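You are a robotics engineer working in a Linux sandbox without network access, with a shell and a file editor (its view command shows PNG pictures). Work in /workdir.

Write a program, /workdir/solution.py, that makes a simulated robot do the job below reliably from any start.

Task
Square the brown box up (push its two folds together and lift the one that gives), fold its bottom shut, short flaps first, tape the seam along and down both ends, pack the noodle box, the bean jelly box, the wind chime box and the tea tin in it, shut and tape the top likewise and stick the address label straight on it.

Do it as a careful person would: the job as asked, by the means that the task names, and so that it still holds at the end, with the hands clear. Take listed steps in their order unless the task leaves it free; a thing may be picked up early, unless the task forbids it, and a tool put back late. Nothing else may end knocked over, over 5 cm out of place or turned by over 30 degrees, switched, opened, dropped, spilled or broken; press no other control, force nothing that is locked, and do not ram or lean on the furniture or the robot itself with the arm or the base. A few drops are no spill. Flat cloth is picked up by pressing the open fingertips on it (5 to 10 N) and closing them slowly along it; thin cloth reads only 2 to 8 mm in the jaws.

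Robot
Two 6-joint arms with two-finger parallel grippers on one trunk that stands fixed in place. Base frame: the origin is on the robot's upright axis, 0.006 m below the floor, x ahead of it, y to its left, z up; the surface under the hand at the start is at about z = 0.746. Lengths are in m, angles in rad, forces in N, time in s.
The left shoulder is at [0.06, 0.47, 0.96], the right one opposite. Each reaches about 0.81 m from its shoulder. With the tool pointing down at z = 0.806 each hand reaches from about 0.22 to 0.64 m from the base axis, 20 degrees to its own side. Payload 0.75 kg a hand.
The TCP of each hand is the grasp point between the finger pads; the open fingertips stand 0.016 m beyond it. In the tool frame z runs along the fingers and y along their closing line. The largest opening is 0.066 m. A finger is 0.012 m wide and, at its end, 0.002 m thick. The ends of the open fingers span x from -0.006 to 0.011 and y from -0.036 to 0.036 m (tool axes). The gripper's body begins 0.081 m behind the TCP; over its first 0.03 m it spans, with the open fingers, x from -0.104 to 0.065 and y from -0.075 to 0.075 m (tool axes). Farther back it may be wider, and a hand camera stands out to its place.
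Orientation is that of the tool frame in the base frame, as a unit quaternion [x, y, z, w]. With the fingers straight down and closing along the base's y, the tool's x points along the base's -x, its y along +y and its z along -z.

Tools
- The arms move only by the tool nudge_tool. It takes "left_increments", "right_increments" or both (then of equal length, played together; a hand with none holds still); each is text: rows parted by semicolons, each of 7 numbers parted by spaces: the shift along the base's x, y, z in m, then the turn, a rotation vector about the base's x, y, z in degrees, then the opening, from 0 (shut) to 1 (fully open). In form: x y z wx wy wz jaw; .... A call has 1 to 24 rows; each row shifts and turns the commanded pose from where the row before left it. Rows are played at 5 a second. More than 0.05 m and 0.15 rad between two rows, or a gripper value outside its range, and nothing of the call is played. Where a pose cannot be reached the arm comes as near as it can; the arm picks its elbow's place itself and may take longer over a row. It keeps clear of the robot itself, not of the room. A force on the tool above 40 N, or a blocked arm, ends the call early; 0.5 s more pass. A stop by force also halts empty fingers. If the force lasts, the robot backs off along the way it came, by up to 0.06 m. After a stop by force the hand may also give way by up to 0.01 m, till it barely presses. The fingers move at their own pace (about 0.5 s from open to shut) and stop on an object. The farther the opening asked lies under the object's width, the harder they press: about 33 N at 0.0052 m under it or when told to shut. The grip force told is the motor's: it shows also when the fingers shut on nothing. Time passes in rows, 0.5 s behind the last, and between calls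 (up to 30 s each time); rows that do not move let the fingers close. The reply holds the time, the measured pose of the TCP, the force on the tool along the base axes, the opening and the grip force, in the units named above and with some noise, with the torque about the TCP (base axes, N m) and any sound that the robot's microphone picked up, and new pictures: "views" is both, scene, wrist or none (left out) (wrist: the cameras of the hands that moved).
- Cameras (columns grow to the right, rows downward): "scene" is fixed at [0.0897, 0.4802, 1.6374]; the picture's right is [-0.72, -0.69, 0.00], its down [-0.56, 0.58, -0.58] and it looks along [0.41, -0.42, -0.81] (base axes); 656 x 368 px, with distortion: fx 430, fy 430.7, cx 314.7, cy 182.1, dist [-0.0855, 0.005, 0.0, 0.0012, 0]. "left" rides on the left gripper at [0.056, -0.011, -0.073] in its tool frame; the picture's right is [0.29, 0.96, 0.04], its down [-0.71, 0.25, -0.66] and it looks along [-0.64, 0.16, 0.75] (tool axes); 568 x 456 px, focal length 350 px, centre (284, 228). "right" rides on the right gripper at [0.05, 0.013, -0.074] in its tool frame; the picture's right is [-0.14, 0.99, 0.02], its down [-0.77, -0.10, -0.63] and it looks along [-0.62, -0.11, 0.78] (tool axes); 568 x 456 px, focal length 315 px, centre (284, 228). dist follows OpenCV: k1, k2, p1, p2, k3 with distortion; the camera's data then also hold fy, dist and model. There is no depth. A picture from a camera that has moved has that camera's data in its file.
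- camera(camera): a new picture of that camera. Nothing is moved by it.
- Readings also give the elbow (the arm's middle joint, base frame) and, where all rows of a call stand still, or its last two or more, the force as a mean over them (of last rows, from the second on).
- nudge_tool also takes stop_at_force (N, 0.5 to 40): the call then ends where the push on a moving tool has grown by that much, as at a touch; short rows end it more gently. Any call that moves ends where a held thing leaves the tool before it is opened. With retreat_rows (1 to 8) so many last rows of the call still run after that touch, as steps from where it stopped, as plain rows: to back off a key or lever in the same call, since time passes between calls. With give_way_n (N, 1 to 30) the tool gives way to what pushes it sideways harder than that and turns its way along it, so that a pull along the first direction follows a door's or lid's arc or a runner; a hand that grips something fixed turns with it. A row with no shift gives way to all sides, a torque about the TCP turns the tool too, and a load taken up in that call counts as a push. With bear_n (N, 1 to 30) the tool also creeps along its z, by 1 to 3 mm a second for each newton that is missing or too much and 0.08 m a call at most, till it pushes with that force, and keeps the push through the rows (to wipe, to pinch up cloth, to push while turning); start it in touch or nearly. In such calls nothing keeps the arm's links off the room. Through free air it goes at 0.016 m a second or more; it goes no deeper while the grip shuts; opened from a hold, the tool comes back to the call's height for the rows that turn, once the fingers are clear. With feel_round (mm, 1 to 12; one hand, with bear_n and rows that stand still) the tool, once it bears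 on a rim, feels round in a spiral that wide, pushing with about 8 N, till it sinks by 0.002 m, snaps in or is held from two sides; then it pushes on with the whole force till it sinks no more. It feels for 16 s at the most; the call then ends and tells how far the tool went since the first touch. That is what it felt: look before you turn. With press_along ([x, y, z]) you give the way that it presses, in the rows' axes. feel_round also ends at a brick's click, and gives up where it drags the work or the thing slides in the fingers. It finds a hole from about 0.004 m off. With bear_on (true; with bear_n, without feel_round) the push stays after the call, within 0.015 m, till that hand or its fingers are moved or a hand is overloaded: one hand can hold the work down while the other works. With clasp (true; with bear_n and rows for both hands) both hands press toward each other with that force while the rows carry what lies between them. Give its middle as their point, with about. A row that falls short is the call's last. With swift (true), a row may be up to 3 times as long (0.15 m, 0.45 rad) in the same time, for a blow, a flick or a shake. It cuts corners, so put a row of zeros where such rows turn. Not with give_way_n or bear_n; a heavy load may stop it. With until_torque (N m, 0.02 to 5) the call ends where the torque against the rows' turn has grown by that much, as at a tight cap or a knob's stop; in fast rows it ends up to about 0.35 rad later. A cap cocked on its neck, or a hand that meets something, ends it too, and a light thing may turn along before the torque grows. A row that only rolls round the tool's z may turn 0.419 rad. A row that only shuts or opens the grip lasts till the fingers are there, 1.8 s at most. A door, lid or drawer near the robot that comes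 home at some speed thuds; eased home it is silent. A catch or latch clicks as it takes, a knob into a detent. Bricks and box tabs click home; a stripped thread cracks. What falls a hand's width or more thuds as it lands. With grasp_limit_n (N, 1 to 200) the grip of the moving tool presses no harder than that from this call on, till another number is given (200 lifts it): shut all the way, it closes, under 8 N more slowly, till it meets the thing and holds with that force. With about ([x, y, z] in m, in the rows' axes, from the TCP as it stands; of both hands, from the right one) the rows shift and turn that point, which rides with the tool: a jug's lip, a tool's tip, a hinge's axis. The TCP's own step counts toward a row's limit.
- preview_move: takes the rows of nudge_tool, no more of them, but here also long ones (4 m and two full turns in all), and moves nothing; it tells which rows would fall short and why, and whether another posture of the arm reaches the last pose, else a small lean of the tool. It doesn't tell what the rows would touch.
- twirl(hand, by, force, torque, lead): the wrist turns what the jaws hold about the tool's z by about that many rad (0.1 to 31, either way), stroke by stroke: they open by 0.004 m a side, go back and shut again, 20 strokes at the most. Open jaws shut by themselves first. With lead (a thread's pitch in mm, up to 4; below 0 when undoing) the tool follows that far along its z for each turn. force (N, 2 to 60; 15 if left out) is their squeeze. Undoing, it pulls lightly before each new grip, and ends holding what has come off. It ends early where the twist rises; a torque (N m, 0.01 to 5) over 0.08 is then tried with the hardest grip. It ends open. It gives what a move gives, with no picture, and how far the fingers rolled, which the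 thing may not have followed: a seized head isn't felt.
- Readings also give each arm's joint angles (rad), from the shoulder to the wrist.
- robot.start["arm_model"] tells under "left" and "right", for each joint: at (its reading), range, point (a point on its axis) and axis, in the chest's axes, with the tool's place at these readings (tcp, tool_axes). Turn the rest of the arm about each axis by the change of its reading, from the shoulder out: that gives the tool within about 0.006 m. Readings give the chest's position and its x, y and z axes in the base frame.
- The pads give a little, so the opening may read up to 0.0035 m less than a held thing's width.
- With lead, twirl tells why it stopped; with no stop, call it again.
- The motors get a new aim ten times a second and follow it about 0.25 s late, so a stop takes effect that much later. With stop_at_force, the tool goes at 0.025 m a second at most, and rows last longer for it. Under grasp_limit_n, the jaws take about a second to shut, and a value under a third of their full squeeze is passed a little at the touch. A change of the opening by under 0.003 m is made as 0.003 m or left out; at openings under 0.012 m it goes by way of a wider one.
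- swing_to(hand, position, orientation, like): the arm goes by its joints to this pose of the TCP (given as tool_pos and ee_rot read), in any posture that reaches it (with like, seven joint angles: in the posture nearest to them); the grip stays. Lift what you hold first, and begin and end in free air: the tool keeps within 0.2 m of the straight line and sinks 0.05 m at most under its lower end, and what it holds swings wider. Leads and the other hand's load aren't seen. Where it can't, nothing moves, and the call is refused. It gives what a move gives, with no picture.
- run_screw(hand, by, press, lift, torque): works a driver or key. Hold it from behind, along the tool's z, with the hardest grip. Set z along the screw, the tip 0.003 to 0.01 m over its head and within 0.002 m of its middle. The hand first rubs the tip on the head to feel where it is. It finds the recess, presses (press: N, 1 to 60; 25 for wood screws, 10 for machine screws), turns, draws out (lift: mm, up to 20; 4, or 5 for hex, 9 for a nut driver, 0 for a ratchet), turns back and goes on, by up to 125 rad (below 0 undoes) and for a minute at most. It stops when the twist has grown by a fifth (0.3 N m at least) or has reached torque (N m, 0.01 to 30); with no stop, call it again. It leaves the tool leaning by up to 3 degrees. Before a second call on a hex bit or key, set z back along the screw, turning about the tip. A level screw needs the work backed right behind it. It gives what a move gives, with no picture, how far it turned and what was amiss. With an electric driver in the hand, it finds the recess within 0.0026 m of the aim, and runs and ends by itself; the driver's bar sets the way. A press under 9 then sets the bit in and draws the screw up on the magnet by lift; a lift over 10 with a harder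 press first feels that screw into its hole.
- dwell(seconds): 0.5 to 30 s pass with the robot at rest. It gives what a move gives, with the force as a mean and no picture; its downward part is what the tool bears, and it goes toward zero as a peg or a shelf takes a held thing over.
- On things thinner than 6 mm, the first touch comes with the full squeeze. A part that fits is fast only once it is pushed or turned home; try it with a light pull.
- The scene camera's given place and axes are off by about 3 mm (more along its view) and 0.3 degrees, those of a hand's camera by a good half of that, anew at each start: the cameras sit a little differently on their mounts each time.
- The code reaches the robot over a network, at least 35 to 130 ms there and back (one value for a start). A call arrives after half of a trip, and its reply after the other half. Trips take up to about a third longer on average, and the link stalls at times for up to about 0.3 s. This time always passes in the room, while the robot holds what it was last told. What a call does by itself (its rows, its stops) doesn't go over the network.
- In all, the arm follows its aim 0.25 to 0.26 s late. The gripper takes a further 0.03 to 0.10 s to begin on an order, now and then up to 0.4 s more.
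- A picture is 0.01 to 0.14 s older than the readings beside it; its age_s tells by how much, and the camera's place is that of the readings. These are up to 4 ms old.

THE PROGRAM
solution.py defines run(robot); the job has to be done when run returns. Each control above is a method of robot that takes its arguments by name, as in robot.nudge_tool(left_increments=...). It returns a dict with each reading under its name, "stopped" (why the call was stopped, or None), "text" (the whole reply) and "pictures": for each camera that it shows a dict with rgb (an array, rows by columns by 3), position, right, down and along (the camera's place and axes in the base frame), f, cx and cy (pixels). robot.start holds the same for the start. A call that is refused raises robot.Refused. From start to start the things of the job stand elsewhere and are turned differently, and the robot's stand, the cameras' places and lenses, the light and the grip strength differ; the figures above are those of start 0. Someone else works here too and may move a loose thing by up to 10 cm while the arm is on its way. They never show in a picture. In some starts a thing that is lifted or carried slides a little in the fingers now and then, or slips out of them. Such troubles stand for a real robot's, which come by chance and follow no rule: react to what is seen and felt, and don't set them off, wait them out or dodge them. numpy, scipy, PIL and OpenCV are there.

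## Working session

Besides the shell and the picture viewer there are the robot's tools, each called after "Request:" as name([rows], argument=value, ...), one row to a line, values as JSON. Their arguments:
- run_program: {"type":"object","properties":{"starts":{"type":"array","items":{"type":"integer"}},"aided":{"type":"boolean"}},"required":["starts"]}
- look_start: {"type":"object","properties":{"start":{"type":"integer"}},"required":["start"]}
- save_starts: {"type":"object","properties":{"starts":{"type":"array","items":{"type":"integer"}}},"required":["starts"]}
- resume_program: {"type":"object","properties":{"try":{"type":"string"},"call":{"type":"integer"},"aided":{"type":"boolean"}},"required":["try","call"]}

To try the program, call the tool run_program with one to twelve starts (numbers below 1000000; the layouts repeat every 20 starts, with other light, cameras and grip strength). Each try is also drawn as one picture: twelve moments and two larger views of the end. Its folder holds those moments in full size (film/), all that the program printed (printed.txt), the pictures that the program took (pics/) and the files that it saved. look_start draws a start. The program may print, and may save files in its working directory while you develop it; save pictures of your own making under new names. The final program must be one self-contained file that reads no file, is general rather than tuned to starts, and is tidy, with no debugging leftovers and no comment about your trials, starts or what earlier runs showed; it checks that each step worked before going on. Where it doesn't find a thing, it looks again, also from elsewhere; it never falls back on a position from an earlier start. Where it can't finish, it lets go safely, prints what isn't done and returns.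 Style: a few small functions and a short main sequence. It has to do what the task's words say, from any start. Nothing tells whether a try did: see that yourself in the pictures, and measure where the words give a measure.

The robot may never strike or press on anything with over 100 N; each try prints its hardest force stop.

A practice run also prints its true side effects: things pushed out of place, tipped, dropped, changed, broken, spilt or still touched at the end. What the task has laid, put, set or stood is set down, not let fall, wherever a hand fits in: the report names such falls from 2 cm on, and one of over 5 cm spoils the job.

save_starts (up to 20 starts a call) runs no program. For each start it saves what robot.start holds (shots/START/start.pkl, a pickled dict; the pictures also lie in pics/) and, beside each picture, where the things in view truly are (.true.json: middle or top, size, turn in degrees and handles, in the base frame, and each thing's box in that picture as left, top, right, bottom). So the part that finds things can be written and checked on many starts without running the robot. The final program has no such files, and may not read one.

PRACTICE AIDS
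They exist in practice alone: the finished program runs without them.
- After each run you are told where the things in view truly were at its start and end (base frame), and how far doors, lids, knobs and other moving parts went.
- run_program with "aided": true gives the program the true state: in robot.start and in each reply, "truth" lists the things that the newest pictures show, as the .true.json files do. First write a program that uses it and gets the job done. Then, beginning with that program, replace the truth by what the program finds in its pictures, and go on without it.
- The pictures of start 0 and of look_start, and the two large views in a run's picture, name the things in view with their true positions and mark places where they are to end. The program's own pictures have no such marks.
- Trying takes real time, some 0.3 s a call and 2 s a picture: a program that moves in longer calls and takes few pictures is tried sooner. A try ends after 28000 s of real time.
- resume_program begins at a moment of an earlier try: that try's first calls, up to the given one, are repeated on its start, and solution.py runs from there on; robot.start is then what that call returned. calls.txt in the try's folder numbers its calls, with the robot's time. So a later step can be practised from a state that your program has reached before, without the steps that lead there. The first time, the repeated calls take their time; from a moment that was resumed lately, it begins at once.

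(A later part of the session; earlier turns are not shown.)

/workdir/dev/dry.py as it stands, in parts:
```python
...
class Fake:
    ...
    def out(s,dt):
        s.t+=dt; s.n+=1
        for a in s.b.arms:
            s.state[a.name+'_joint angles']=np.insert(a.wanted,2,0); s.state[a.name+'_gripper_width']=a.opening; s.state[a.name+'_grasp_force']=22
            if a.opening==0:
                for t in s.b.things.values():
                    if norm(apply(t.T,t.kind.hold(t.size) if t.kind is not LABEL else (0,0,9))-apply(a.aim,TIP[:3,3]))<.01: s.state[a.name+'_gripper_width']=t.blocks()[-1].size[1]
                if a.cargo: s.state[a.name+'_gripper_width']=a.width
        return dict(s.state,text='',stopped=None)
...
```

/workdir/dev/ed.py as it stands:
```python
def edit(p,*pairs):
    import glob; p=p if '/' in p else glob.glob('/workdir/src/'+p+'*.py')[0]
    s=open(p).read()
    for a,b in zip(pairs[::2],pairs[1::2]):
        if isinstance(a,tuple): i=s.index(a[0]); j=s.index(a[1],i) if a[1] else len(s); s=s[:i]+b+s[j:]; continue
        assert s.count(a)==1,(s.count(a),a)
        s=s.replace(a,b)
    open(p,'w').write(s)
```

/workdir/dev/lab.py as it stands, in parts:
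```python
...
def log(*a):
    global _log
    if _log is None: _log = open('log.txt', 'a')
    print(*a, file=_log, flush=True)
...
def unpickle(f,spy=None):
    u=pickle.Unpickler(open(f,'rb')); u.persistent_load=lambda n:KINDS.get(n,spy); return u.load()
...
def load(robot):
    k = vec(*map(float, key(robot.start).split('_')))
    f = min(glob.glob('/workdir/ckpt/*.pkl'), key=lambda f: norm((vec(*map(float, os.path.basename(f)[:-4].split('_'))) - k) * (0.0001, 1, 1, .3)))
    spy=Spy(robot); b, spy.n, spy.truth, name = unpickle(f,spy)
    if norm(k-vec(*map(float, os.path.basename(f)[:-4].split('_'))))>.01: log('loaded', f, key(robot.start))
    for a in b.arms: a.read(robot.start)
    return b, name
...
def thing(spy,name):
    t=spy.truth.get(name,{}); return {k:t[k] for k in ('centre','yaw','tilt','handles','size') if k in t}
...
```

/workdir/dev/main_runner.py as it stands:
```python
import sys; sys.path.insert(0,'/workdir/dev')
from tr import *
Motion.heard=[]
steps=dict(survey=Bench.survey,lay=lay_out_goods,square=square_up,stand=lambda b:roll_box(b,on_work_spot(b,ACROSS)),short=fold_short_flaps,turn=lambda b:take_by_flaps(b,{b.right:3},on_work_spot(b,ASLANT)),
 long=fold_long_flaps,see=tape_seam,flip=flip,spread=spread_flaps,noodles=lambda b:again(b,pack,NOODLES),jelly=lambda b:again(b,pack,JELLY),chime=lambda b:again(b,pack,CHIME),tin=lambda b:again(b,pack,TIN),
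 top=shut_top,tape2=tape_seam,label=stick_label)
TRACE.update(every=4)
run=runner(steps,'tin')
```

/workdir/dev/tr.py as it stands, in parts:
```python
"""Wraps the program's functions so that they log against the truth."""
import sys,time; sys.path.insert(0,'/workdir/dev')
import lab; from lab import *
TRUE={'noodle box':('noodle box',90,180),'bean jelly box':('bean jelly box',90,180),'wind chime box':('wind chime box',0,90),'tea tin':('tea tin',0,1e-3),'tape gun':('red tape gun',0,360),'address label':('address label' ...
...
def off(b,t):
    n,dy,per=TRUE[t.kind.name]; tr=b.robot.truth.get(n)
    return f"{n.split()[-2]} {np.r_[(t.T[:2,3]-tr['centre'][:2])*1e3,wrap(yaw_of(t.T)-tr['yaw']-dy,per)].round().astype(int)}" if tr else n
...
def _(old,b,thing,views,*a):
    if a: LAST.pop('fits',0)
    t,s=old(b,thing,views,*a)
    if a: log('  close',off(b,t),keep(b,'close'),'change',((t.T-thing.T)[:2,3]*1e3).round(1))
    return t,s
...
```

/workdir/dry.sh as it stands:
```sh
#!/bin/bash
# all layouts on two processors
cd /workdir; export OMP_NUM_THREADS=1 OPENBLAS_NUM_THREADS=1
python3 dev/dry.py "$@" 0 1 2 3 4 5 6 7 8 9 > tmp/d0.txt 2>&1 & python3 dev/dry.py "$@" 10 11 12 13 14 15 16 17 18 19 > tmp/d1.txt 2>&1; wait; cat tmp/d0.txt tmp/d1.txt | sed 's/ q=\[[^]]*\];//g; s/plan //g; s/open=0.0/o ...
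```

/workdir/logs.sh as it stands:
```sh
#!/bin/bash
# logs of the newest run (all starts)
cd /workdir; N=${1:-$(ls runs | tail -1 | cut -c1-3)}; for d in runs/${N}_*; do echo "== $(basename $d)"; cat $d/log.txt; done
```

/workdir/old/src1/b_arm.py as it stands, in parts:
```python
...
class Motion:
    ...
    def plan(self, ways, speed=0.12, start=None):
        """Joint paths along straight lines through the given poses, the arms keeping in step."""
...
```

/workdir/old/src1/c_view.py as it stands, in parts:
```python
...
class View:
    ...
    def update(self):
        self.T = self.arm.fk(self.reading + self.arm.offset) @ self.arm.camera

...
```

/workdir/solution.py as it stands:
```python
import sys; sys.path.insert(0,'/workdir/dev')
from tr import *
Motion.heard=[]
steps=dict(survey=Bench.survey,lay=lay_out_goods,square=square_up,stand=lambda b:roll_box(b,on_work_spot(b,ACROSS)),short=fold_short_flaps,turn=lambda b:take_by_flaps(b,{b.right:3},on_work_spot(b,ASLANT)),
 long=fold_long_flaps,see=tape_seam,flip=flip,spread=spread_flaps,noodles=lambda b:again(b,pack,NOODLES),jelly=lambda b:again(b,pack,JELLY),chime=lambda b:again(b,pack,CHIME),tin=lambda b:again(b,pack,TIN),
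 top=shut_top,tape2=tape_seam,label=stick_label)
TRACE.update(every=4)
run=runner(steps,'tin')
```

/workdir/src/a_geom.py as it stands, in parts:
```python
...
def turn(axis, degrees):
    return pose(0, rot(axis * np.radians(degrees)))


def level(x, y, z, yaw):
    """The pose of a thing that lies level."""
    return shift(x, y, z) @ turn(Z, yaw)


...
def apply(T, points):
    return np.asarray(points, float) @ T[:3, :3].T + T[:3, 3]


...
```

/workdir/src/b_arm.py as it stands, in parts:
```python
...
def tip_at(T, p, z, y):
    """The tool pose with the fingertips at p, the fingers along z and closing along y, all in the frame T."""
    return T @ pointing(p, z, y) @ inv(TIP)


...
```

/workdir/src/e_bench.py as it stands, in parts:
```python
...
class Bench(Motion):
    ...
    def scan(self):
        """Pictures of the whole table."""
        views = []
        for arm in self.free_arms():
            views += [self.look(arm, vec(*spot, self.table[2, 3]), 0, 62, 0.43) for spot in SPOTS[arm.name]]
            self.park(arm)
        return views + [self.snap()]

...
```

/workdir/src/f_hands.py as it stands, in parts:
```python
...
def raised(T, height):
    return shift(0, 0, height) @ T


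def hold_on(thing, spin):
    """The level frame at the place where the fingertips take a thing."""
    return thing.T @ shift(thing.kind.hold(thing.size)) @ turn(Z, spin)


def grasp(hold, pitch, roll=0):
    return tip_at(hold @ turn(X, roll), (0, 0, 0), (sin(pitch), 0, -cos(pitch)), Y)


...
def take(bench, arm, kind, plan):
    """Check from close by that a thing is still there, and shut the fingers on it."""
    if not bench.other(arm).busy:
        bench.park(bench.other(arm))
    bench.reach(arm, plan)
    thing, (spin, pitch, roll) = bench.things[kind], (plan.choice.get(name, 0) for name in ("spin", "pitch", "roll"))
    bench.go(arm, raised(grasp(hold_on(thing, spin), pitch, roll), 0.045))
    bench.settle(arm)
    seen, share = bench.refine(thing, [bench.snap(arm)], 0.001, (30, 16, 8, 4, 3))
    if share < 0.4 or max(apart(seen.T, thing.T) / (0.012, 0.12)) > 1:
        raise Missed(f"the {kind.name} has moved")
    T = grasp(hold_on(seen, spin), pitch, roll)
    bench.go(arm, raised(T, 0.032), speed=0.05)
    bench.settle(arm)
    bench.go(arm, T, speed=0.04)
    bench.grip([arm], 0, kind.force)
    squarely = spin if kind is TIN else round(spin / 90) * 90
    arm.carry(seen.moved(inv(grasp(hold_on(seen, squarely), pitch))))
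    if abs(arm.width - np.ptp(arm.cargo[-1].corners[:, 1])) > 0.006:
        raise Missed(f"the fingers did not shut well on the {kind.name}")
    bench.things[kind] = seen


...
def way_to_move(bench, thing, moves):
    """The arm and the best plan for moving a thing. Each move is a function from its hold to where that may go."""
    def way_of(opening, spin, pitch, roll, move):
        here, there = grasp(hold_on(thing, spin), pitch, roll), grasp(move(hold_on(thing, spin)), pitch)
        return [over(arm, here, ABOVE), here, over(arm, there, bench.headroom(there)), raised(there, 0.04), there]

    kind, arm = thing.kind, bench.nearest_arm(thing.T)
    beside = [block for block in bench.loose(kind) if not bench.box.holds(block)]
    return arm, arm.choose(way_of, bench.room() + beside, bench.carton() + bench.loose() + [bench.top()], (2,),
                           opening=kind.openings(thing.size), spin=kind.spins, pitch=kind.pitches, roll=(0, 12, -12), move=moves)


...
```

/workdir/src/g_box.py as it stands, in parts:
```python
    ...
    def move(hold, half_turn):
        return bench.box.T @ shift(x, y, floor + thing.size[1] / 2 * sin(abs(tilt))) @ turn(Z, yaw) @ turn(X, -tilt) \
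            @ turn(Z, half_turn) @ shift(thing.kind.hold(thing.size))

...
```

```bash
cd /workdir && cat > tmp/e.py <<'EOF'
import sys; sys.path.insert(0,'/workdir/dev')
from ed import edit
edit('f',"def grasp(hold, pitch, roll=0):\n    return tip_at(hold @ turn(X, roll), (0, 0, 0),","def grasp(hold, pitch, along=0, roll=0):\n    return tip_at(hold @ turn(X, roll), (-along, 0, 0),",
'(spin, pitch, roll) = bench.things[kind], (plan.choice.get(name, 0) for name in ("spin", "pitch", "roll"))','(spin, pitch, along, roll) = bench.things[kind], (plan.choice.get(name, 0) for name in ("spin", "pitch", "along", "roll"))',
"raised(grasp(hold_on(thing, spin), pitch, roll), 0.045)","raised(grasp(hold_on(thing, spin), pitch, along, roll), 0.045)",
"T = grasp(hold_on(seen, spin), pitch, roll)","T = grasp(hold_on(seen, spin), pitch, along, roll)","grasp(hold_on(seen, squarely), pitch)","grasp(hold_on(seen, squarely), pitch, along)",
"def way_of(opening, spin, pitch, roll, move):","def way_of(opening, spin, pitch, along, roll, move):",
"grasp(hold_on(thing, spin), pitch, roll), grasp(move(hold_on(thing, spin)), pitch)","grasp(hold_on(thing, spin), pitch, along, roll), grasp(move(hold_on(thing, spin)), pitch, along)",
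"pitch=kind.pitches, roll=(0, 12, -12), move=moves","pitch=kind.pitches,\n                           along=np.arange(0, thing.size[0] / 2 - 0.025, 0.03)[:2] if kind in (NOODLES, JELLY) else [0], roll=(0, 12, -12), move=moves")
edit('/workdir/dev/tr.py',"log('  close',off(b,t),","log('  close',off(b,t),'z%.0f'%((t.T[2,3]-b.robot.truth.get(TRUE[t.kind.name][0],{}).get('foot_top_z',[0])[0])*1e3),")
EOF
python3 tmp/e.py;  W=300 MIN=1 ./dry.sh spread:tin
```

```text
0 21 FAIL [jelly] the fingers did not shut well on the bean jelly box @again>pack>transfer>take
1 26 [lay]|bring wind chim [0.36 0.48]|to [0.4 0.4]|[chime]|left 1.35 o66 spin=0 pitc=10 alon=0 roll=0  (card 8@4 s 1.12@3/5 gap 24@4)
2 22 [lay]|bring noodle bo [0.43 0.16]|to [0.46 0.47]|FAIL [jelly] the fingers did not shut well on the bean jelly box @again>pack>transfer>take
3 22 [lay]|bring noodle bo [0.46 0.13]|to [0.46 0.47]|bring tea tin [0.59 0.3 ]|to [0.38 0.33]|FAIL [jelly] the fingers did not shut well on the bean jelly box @again>pack>transfer>take
4 26 [chime]|left 1.02 o64 spin=0 pitc=10 alon=0 roll=0  (card 9@4 s 0.98@3/5 gap 22@4)
5 18 FAIL [jelly] there is no clear way for the left arm @again>pack>transfer>reach>travel>route
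6 21 FAIL [noodles] the fingers did not shut well on the noodle box @again>pack>transfer>take
7 24 
8 21 FAIL [jelly] the fingers did not shut well on the bean jelly box @again>pack>transfer>take
9 23 FAIL [jelly] the fingers did not shut well on the bean jelly box @again>pack>transfer>take
10 23 FAIL [jelly] the fingers did not shut well on the bean jelly box @again>pack>transfer>take
11 24 
12 20 FAIL [jelly] the fingers did not shut well on the bean jelly box @again>pack>transfer>take
13 21 FAIL [jelly] the fingers did not shut well on the bean jelly box @again>pack>transfer>take
14 26 [lay]|bring wind chim [0.63 0.42]|to [0.46 0.47]|[chime]|left 1.28 o64 spin=0 pitc=10 alon=0 roll=0  (card 9@4 s 1.10@3/5 gap 24@4)|[tin]|right 1.10 o6 spin=60 pitc=25 alon=0 roll=12  (card 6@4 s 0.82@3/5 gap 18@4)
15 25 
16 23 FAIL [jelly] the fingers did not shut well on the bean jelly box @again>pack>transfer>take
17 13 bring bean jell [0.64 0.08]|left 1.61 o6 spin=180 pitc=38 alon=0.03 roll=0  (card 25@1 s 1.24@3/5 gap 14@1)|bring bean jell [0.64 0.08]|left 1.61 o6 spin=180 pitc=38 alon=0.03 roll=0  (card 25@1 s 1.24@3/5 gap 14@1)|bring bean jell [0.64 0.08]|left 1.61 o6 spin=180 pitc=38 alon=0.03 roll=0  (c
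18 31 [tin]|left 1.14 o59 spin=0 pitc=0 alon=0 roll=0  (card 4@4 s 0.75@3/5 gap 28@4)
19 19 FAIL [noodles] the fingers did not shut well on the noodle box @again>pack>transfer>take
```

Request:
resume_program(try="093_start19", call=558, aided=true)

```text
start 19: the program ran to its end; ended at 783 s after 21 calls; force stops 0; side effects: none; picture: runs/094_start19/film.png
truly, at the start (base frame, m): brown box middle [0.409, 0.058, 0.737], turned -84.0 degrees; noodle box middle [0.474, 0.418, 0.751], turned 100.0 degrees; brown box inside top [0.365, 0.054, 0.819], turned -84.0 degrees; bean jelly box middle [0.222, 0.46, 0.75], turned -173.0 degrees; wind chime box middle [0.298, 0.264, 0.762], turned -18.0 degrees; tea tin middle [0.319, -0.286, 0.77], turned -88.0 degrees; address label middle [0.536, 0.302, 0.81], turned -84.0 degrees; brown box back bottom flap middle [0.334, -0.11, 0.746], turned to 0.0 degrees (shut 90.0, open 0.0); brown box front bottom flap middle [0.318, 0.049, 0.737], turned to 0.0 degrees (shut 90.0, open 0.0); brown box back wall middle [0.425, -0.101, 0.746], turned to 178.0 degrees (shut 90.0, open 0.0); brown box left bottom flap middle [0.319, 0.085, 0.744], turned to 0.0 degrees (shut 90.0, open 0.0); brown box left wall middle [0.406, 0.093, 0.744], turned to 2.0 degrees (shut 90.0, open 0.0); brown box back top flap middle [0.516, -0.092, 0.746], turned to 0.0 degrees (shut 90.0, open 0.0); brown box front top flap middle [0.5, 0.067, 0.737], turned to 0.0 degrees (shut 90.0, open 0.0); brown box left top flap middle [0.493, 0.102, 0.744], turned to 0.0 degrees (shut 90.0, open 0.0); label feeder middle [0.562, 0.304, 0.773], turned -84.0 degrees
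truly, at the end (base frame, m): brown box middle [0.461, 0.04, 0.787], turned -36.0 degrees; noodle box middle [0.474, 0.418, 0.751], turned 100.0 degrees; bean jelly box middle [0.222, 0.46, 0.75], turned -173.0 degrees; wind chime box middle [0.298, 0.264, 0.762], turned -18.0 degrees; tea tin middle [0.319, -0.286, 0.77], turned -88.0 degrees; address label middle [0.536, 0.302, 0.81], turned -84.0 degrees; brown box back top flap middle [0.341, -0.114, 0.864], turned to -50.1 degrees (shut 90.0, open 0.0); brown box front top flap middle [0.48, 0.066, 0.863], turned to -53.1 degrees (shut 90.0, open 0.0); brown box back wall middle [0.36, -0.089, 0.787], turned to 87.9 degrees (shut 90.0, open 0.0); brown box back bottom flap middle [0.384, -0.056, 0.737], turned to 90.1 degrees (shut 90.0, open 0.0); brown box right top flap middle [0.52, -0.106, 0.87], turned to -29.0 degrees (shut 90.0, open 0.0); brown box left top flap middle [0.301, 0.056, 0.87], turned to -28.3 degrees (shut 90.0, open 0.0); brown box front bottom flap middle [0.437, 0.007, 0.737], turned to 90.1 degrees (shut 90.0, open 0.0); brown box right wall middle [0.505, -0.094, 0.787], turned to 92.1 degrees (shut 90.0, open 0.0); brown box left wall middle [0.316, 0.044, 0.787], turned to 92.1 degrees (shut 90.0, open 0.0); brown box left bottom flap middle [0.348, 0.019, 0.741], turned to 89.8 degrees (shut 90.0, open 0.0)
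truly, parts that move: brown box back bottom flap turns from 90 (shut) to 0 (open) degrees: 0 at the start, 0 to 90.3 on the way, 90.1 at the end; brown box front bottom flap turns from 90 (shut) to 0 (open) degrees: 0 at the start, 0 to 90.2 on the way, 90.1 at the end; brown box back wall turns from 90 (shut) to 0 (open) degrees: 178 at the start, 87.9 to 178 on the way, 87.9 at the end; brown box left bottom flap turns from 90 (shut) to 0 (open) degrees: 0 at the start, 0 to 90 on the way, 89.8 at the end; brown box left wall turns from 90 (shut) to 0 (open) degrees: 2 at the start, 2 to 92.2 on the way, 92.1 at the end; brown box back top flap turns from 90 (shut) to 0 (open) degrees: 0 at the start, -85.8 to 0 on the way, -50.1 at the end; brown box front top flap turns from 90 (shut) to 0 (open) degrees: 0 at the start, -90.5 to 0 on the way, -53.1 at the end; brown box left top flap turns from 90 (shut) to 0 (open) degrees: 0 at the start, -28.3 to 0 on the way, -28.3 at the end
```

```bash
cd /workdir && ./logs.sh | sed 's/c=92 b\[90 90 90 90\] //; s/\[[-0. ]* -1\. *\]//' | grep -v '^   [12]/[12] ' | cut -c1-150
```

```text
== 094_start19
  plan left 0.05 open=0.046 lean=-25 roll=-10 
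  plan right 0.03 open=0.046 lean=-25 roll=-10 
   4/10 #563 t[-29 -15 -28 -27] [ 0.41  -0.025  0.788] -36 [-0.    0.01 -1.  ] l[-11 -17   1][-8 -4  3] r[1 4 2][18 18 -3]
   8/10 #566 t[-29 -56 -28 -68] [ 0.409 -0.026  0.787] -36  l[ -6 -13   8][-2 -4  9] r[ 2  5 10][-3 -3  7]
   10/10 #569 t[-29 -85 -28 -90] [ 0.409 -0.026  0.787] -36  l[-1 -7  8][ 2 -4  8] r[-1  2  5][-9 -8  6]
   4/6 #573 t[-29 -50 -28 -57] [ 0.41  -0.025  0.787] -36  l[ 0 -2  0][ 0 -1 -8] r[-2  0  1][11  9 -3]
   6/6 #576 t[-29 -50 -28 -53] [ 0.41  -0.025  0.787] -36  l[ 0 -1 -2][ -1   1 -10] r[-2  1  0][-12 -10   0]
  box [] moved [0. 0.] 0 c=88 [-29 -50 -29 -50] err [11. -1.  3.] -1.4 t[-29 -50 -28 -53]
FAIL AttributeError("'Arm' object has no attribute 'busy'") run:70>run:57>spread_flaps:270><lambda>:7>_:37>find_box:169>free_arms:156
```

```bash
cd /workdir && sed -i 's/^Motion.heard=\[\]/Motion.heard=[]; Arm.busy=False; Arm.held=None/; s/^TRACE.update(every=4)/#TRACE.update(every=4)/' dev/main_runner.py && cp dev/main_runner.py solution.py && sed -i 's/TIP\[:3,3\]))<.01:/TIP[:3,3]))<.035:/' dev/dry.py
```

```text
(no output)
```

Request:
resume_program(try="093_start19", call=558, aided=true)

```text
start 19: the program ran to its end; ended at 840 s after 48 calls; force stops 2, the hardest at 40 N; side effects: none; picture: runs/095_start19/film.png
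truly, at the start (base frame, m): brown box middle [0.409, 0.058, 0.737], turned -84.0 degrees; noodle box middle [0.474, 0.418, 0.751], turned 100.0 degrees; brown box inside top [0.365, 0.054, 0.819], turned -84.0 degrees; bean jelly box middle [0.222, 0.46, 0.75], turned -173.0 degrees; wind chime box middle [0.298, 0.264, 0.762], turned -18.0 degrees; tea tin middle [0.319, -0.286, 0.77], turned -88.0 degrees; address label middle [0.536, 0.302, 0.81], turned -84.0 degrees; brown box back bottom flap middle [0.334, -0.11, 0.746], turned to 0.0 degrees (shut 90.0, open 0.0); brown box front bottom flap middle [0.318, 0.049, 0.737], turned to 0.0 degrees (shut 90.0, open 0.0); brown box back wall middle [0.425, -0.101, 0.746], turned to 178.0 degrees (shut 90.0, open 0.0); brown box left bottom flap middle [0.319, 0.085, 0.744], turned to 0.0 degrees (shut 90.0, open 0.0); brown box left wall middle [0.406, 0.093, 0.744], turned to 2.0 degrees (shut 90.0, open 0.0); brown box back top flap middle [0.516, -0.092, 0.746], turned to 0.0 degrees (shut 90.0, open 0.0); brown box front top flap middle [0.5, 0.067, 0.737], turned to 0.0 degrees (shut 90.0, open 0.0); brown box left top flap middle [0.493, 0.102, 0.744], turned to 0.0 degrees (shut 90.0, open 0.0); label feeder middle [0.562, 0.304, 0.773], turned -84.0 degrees
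truly, at the end (base frame, m): brown box middle [0.461, 0.039, 0.787], turned -36.0 degrees; noodle box middle [0.4, -0.049, 0.758], turned 54.0 degrees; brown box inside top [0.413, -0.027, 0.743], turned -36.0 degrees; bean jelly box middle [0.222, 0.46, 0.75], turned -173.0 degrees; wind chime box middle [0.298, 0.264, 0.762], turned -18.0 degrees; address label middle [0.536, 0.302, 0.81], turned -84.0 degrees; brown box left top flap middle [0.301, 0.056, 0.87], turned to -28.3 degrees (shut 90.0, open 0.0); brown box left wall middle [0.316, 0.044, 0.787], turned to 92.1 degrees (shut 90.0, open 0.0); brown box front top flap middle [0.48, 0.065, 0.863], turned to -52.5 degrees (shut 90.0, open 0.0); brown box left bottom flap middle [0.348, 0.018, 0.741], turned to 89.8 degrees (shut 90.0, open 0.0); magazine bundle middle [0.426, 0.566, 0.752], turned 96.0 degrees; red tape gun middle [0.507, -0.36, 0.764], turned 30.0 degrees; label feeder middle [0.562, 0.304, 0.773], turned -84.0 degrees
truly, parts that move: brown box back bottom flap turns from 90 (shut) to 0 (open) degrees: 0 at the start, 0 to 90.2 on the way, 90.1 at the end; brown box front bottom flap turns from 90 (shut) to 0 (open) degrees: 0 at the start, 0 to 90.1 on the way, 90.1 at the end; brown box back wall turns from 90 (shut) to 0 (open) degrees: 178 at the start, 87.9 to 178 on the way, 87.9 at the end; brown box left bottom flap turns from 90 (shut) to 0 (open) degrees: 0 at the start, 0 to 89.9 on the way, 89.8 at the end; brown box left wall turns from 90 (shut) to 0 (open) degrees: 2 at the start, 2 to 92.1 on the way, 92.1 at the end; brown box back top flap turns from 90 (shut) to 0 (open) degrees: 0 at the start, -86.2 to 0.3 on the way, -50.1 at the end; brown box front top flap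 turns from 90 (shut) to 0 (open) degrees: 0 at the start, -89.9 to 0 on the way, -52.5 at the end; brown box left top flap turns from 90 (shut) to 0 (open) degrees: 0 at the start, -28.3 to 0 on the way, -28.3 at the end
```

```bash
cd /workdir && ./logs.sh | sed 's/c=92 b\[90 90 90 90\] //; s/\[[-0. ]* -1\. *\]//' | cut -c1-180
```

```text
== 095_start19
  plan left 0.05 open=0.046 lean=-25 roll=-10 
  plan right 0.03 open=0.046 lean=-25 roll=-10 
  box [81] moved [-6. -5.] 1 c=88 [-27 -52 -29 -50] err [ 5. -6.  3.] -0.3 t[-29 -50 -28 -52]
CKPT spread 095_start19 575 t=787
  locate noodle [10 -5  0] 0.94 near
  plan left 0.53 open=0.0583 spin=0 pitc=20 alon=0 roll=0  (card 9@4 strain 0.61@3/5 d=0.546 q=[1.  0.9 1.1 0.1 0.8 0.3]; gap 12@1)
  close noodle [10 -5  0] z0 [94] change [-0.1  0.7]
  close noodle [ 0 -6  1] z7 [43] change [-3.7 -1.2]
CKPT noodles 095_start19 602 t=832
  # 603 nudge_tool ['the left upper arm leant on something, up to 32 N', 'hardest press of base, trunk or arm so far: 32 N', 'stopped in row 18 (left hand): the arm was blocked (up
  ! 603 a move was cut short: stopped in row 18 (left hand): the arm was blocked (upper arm on something outside); the commanded pose is now the measured one
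  # 604 swing_to ['the left upper arm leant on something, up to 30 N', 'hardest press of base, trunk or arm so far: 32 N']
  # 605 nudge_tool ['the left upper arm leant on something, up to 63 N', 'hardest press of base, trunk or arm so far: 63 N', 'stopped in row 3 (left hand): the force on the tool pa
  ! 605 a move was cut short: stopped in row 3 (left hand): the force on the tool passed its limit at 40 N (the readings are from after the stop); the command
  # 606 swing_to ['the left upper arm leant on something, up to 37 N', 'hardest press of base, trunk or arm so far: 63 N', 'stopped (left hand): the force on the tool passed its li
  ! 606 a move was cut short: stopped (left hand): the force on the tool passed its limit at 40 N (the readings are from after the stop); the commanded pose i
FAIL Trouble('a move was cut short: stopped (left hand): the force on the tool passed its limit at 40 N (the readings are from after the stop); the commanded pose is now the measur
```

```bash
cd /workdir && tail -5 runs/095_start19/readings.txt | cut -d' ' -f1-9; cat runs/0[5-9]*/readings.txt 2>/dev/null | awk '{print $3,$4; print $16,$17}' | sort -k2 -n | awk '$2<-.5' | uniq | awk 'NR<12 || NR%12==0' | head -24 | tr '\n' ';'; cp $(ls runs/095_start19/film/* | tail -1) tmp/a.png
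```

```text
602 832.1 0.951 0.524 0.0 1.253 0.106 0.747 0.279
603 836.3 0.955 -0.524 0.0 2.183 -0.087 1.262 0.949
604 837.2 0.951 -0.527 0.0 2.231 -0.099 1.292 0.991
605 838.7 0.955 -0.524 0.0 2.279 -0.093 1.283 1.035
606 840.0 0.953 -0.524 0.0 2.321 -0.103 1.314 1.063
0.229 -0.691;0.23 -0.689;0.445 -0.654;0.447 -0.654;-0.093 -0.571;-0.093 -0.564;0.951 -0.527;0.953 -0.524;0.955 -0.524;0.819 -0.517;0.82 -0.515;0.054 -0.504;
```

View /workdir/tmp/a.png

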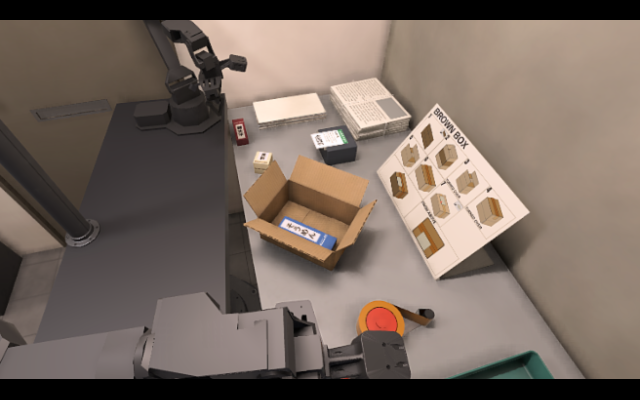

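```bash
cd /workdir && python3 - <<'EOF'
import sys,json,glob; sys.path.insert(0,'/workdir/dev')
from data import *
out=[]
for s in range(20):
    T={}
    for f in glob.glob(f'shots/{s}/pics/*.true.json'):
        d=json.load(open(f)); d=d if isinstance(d,list) else d.get('things',d.get('truth')); T.update({t['name']:t for t in d})
    for f in glob.glob(f'runs/*_start{s}/scan.pkl'):
        try: T={**unpickle(f)[2],**T}
        except Exception as e: pass
    if 'box leaflet' in T:
        t=T['box leaflet']; F=level(*t['centre'][:2],0,t['yaw']+90); p=apply(F,(0,.747,0)); k=np.tan(np.radians(t['yaw']+90))
        out.append(f"{s}:{t['yaw']+90:.0f},{p[1]-k*p[0]:.2f},{p[1]-k*(p[0]-.35):.2f}")
print(*out)
EOF
```

```text
9:11,0.67,0.74
```

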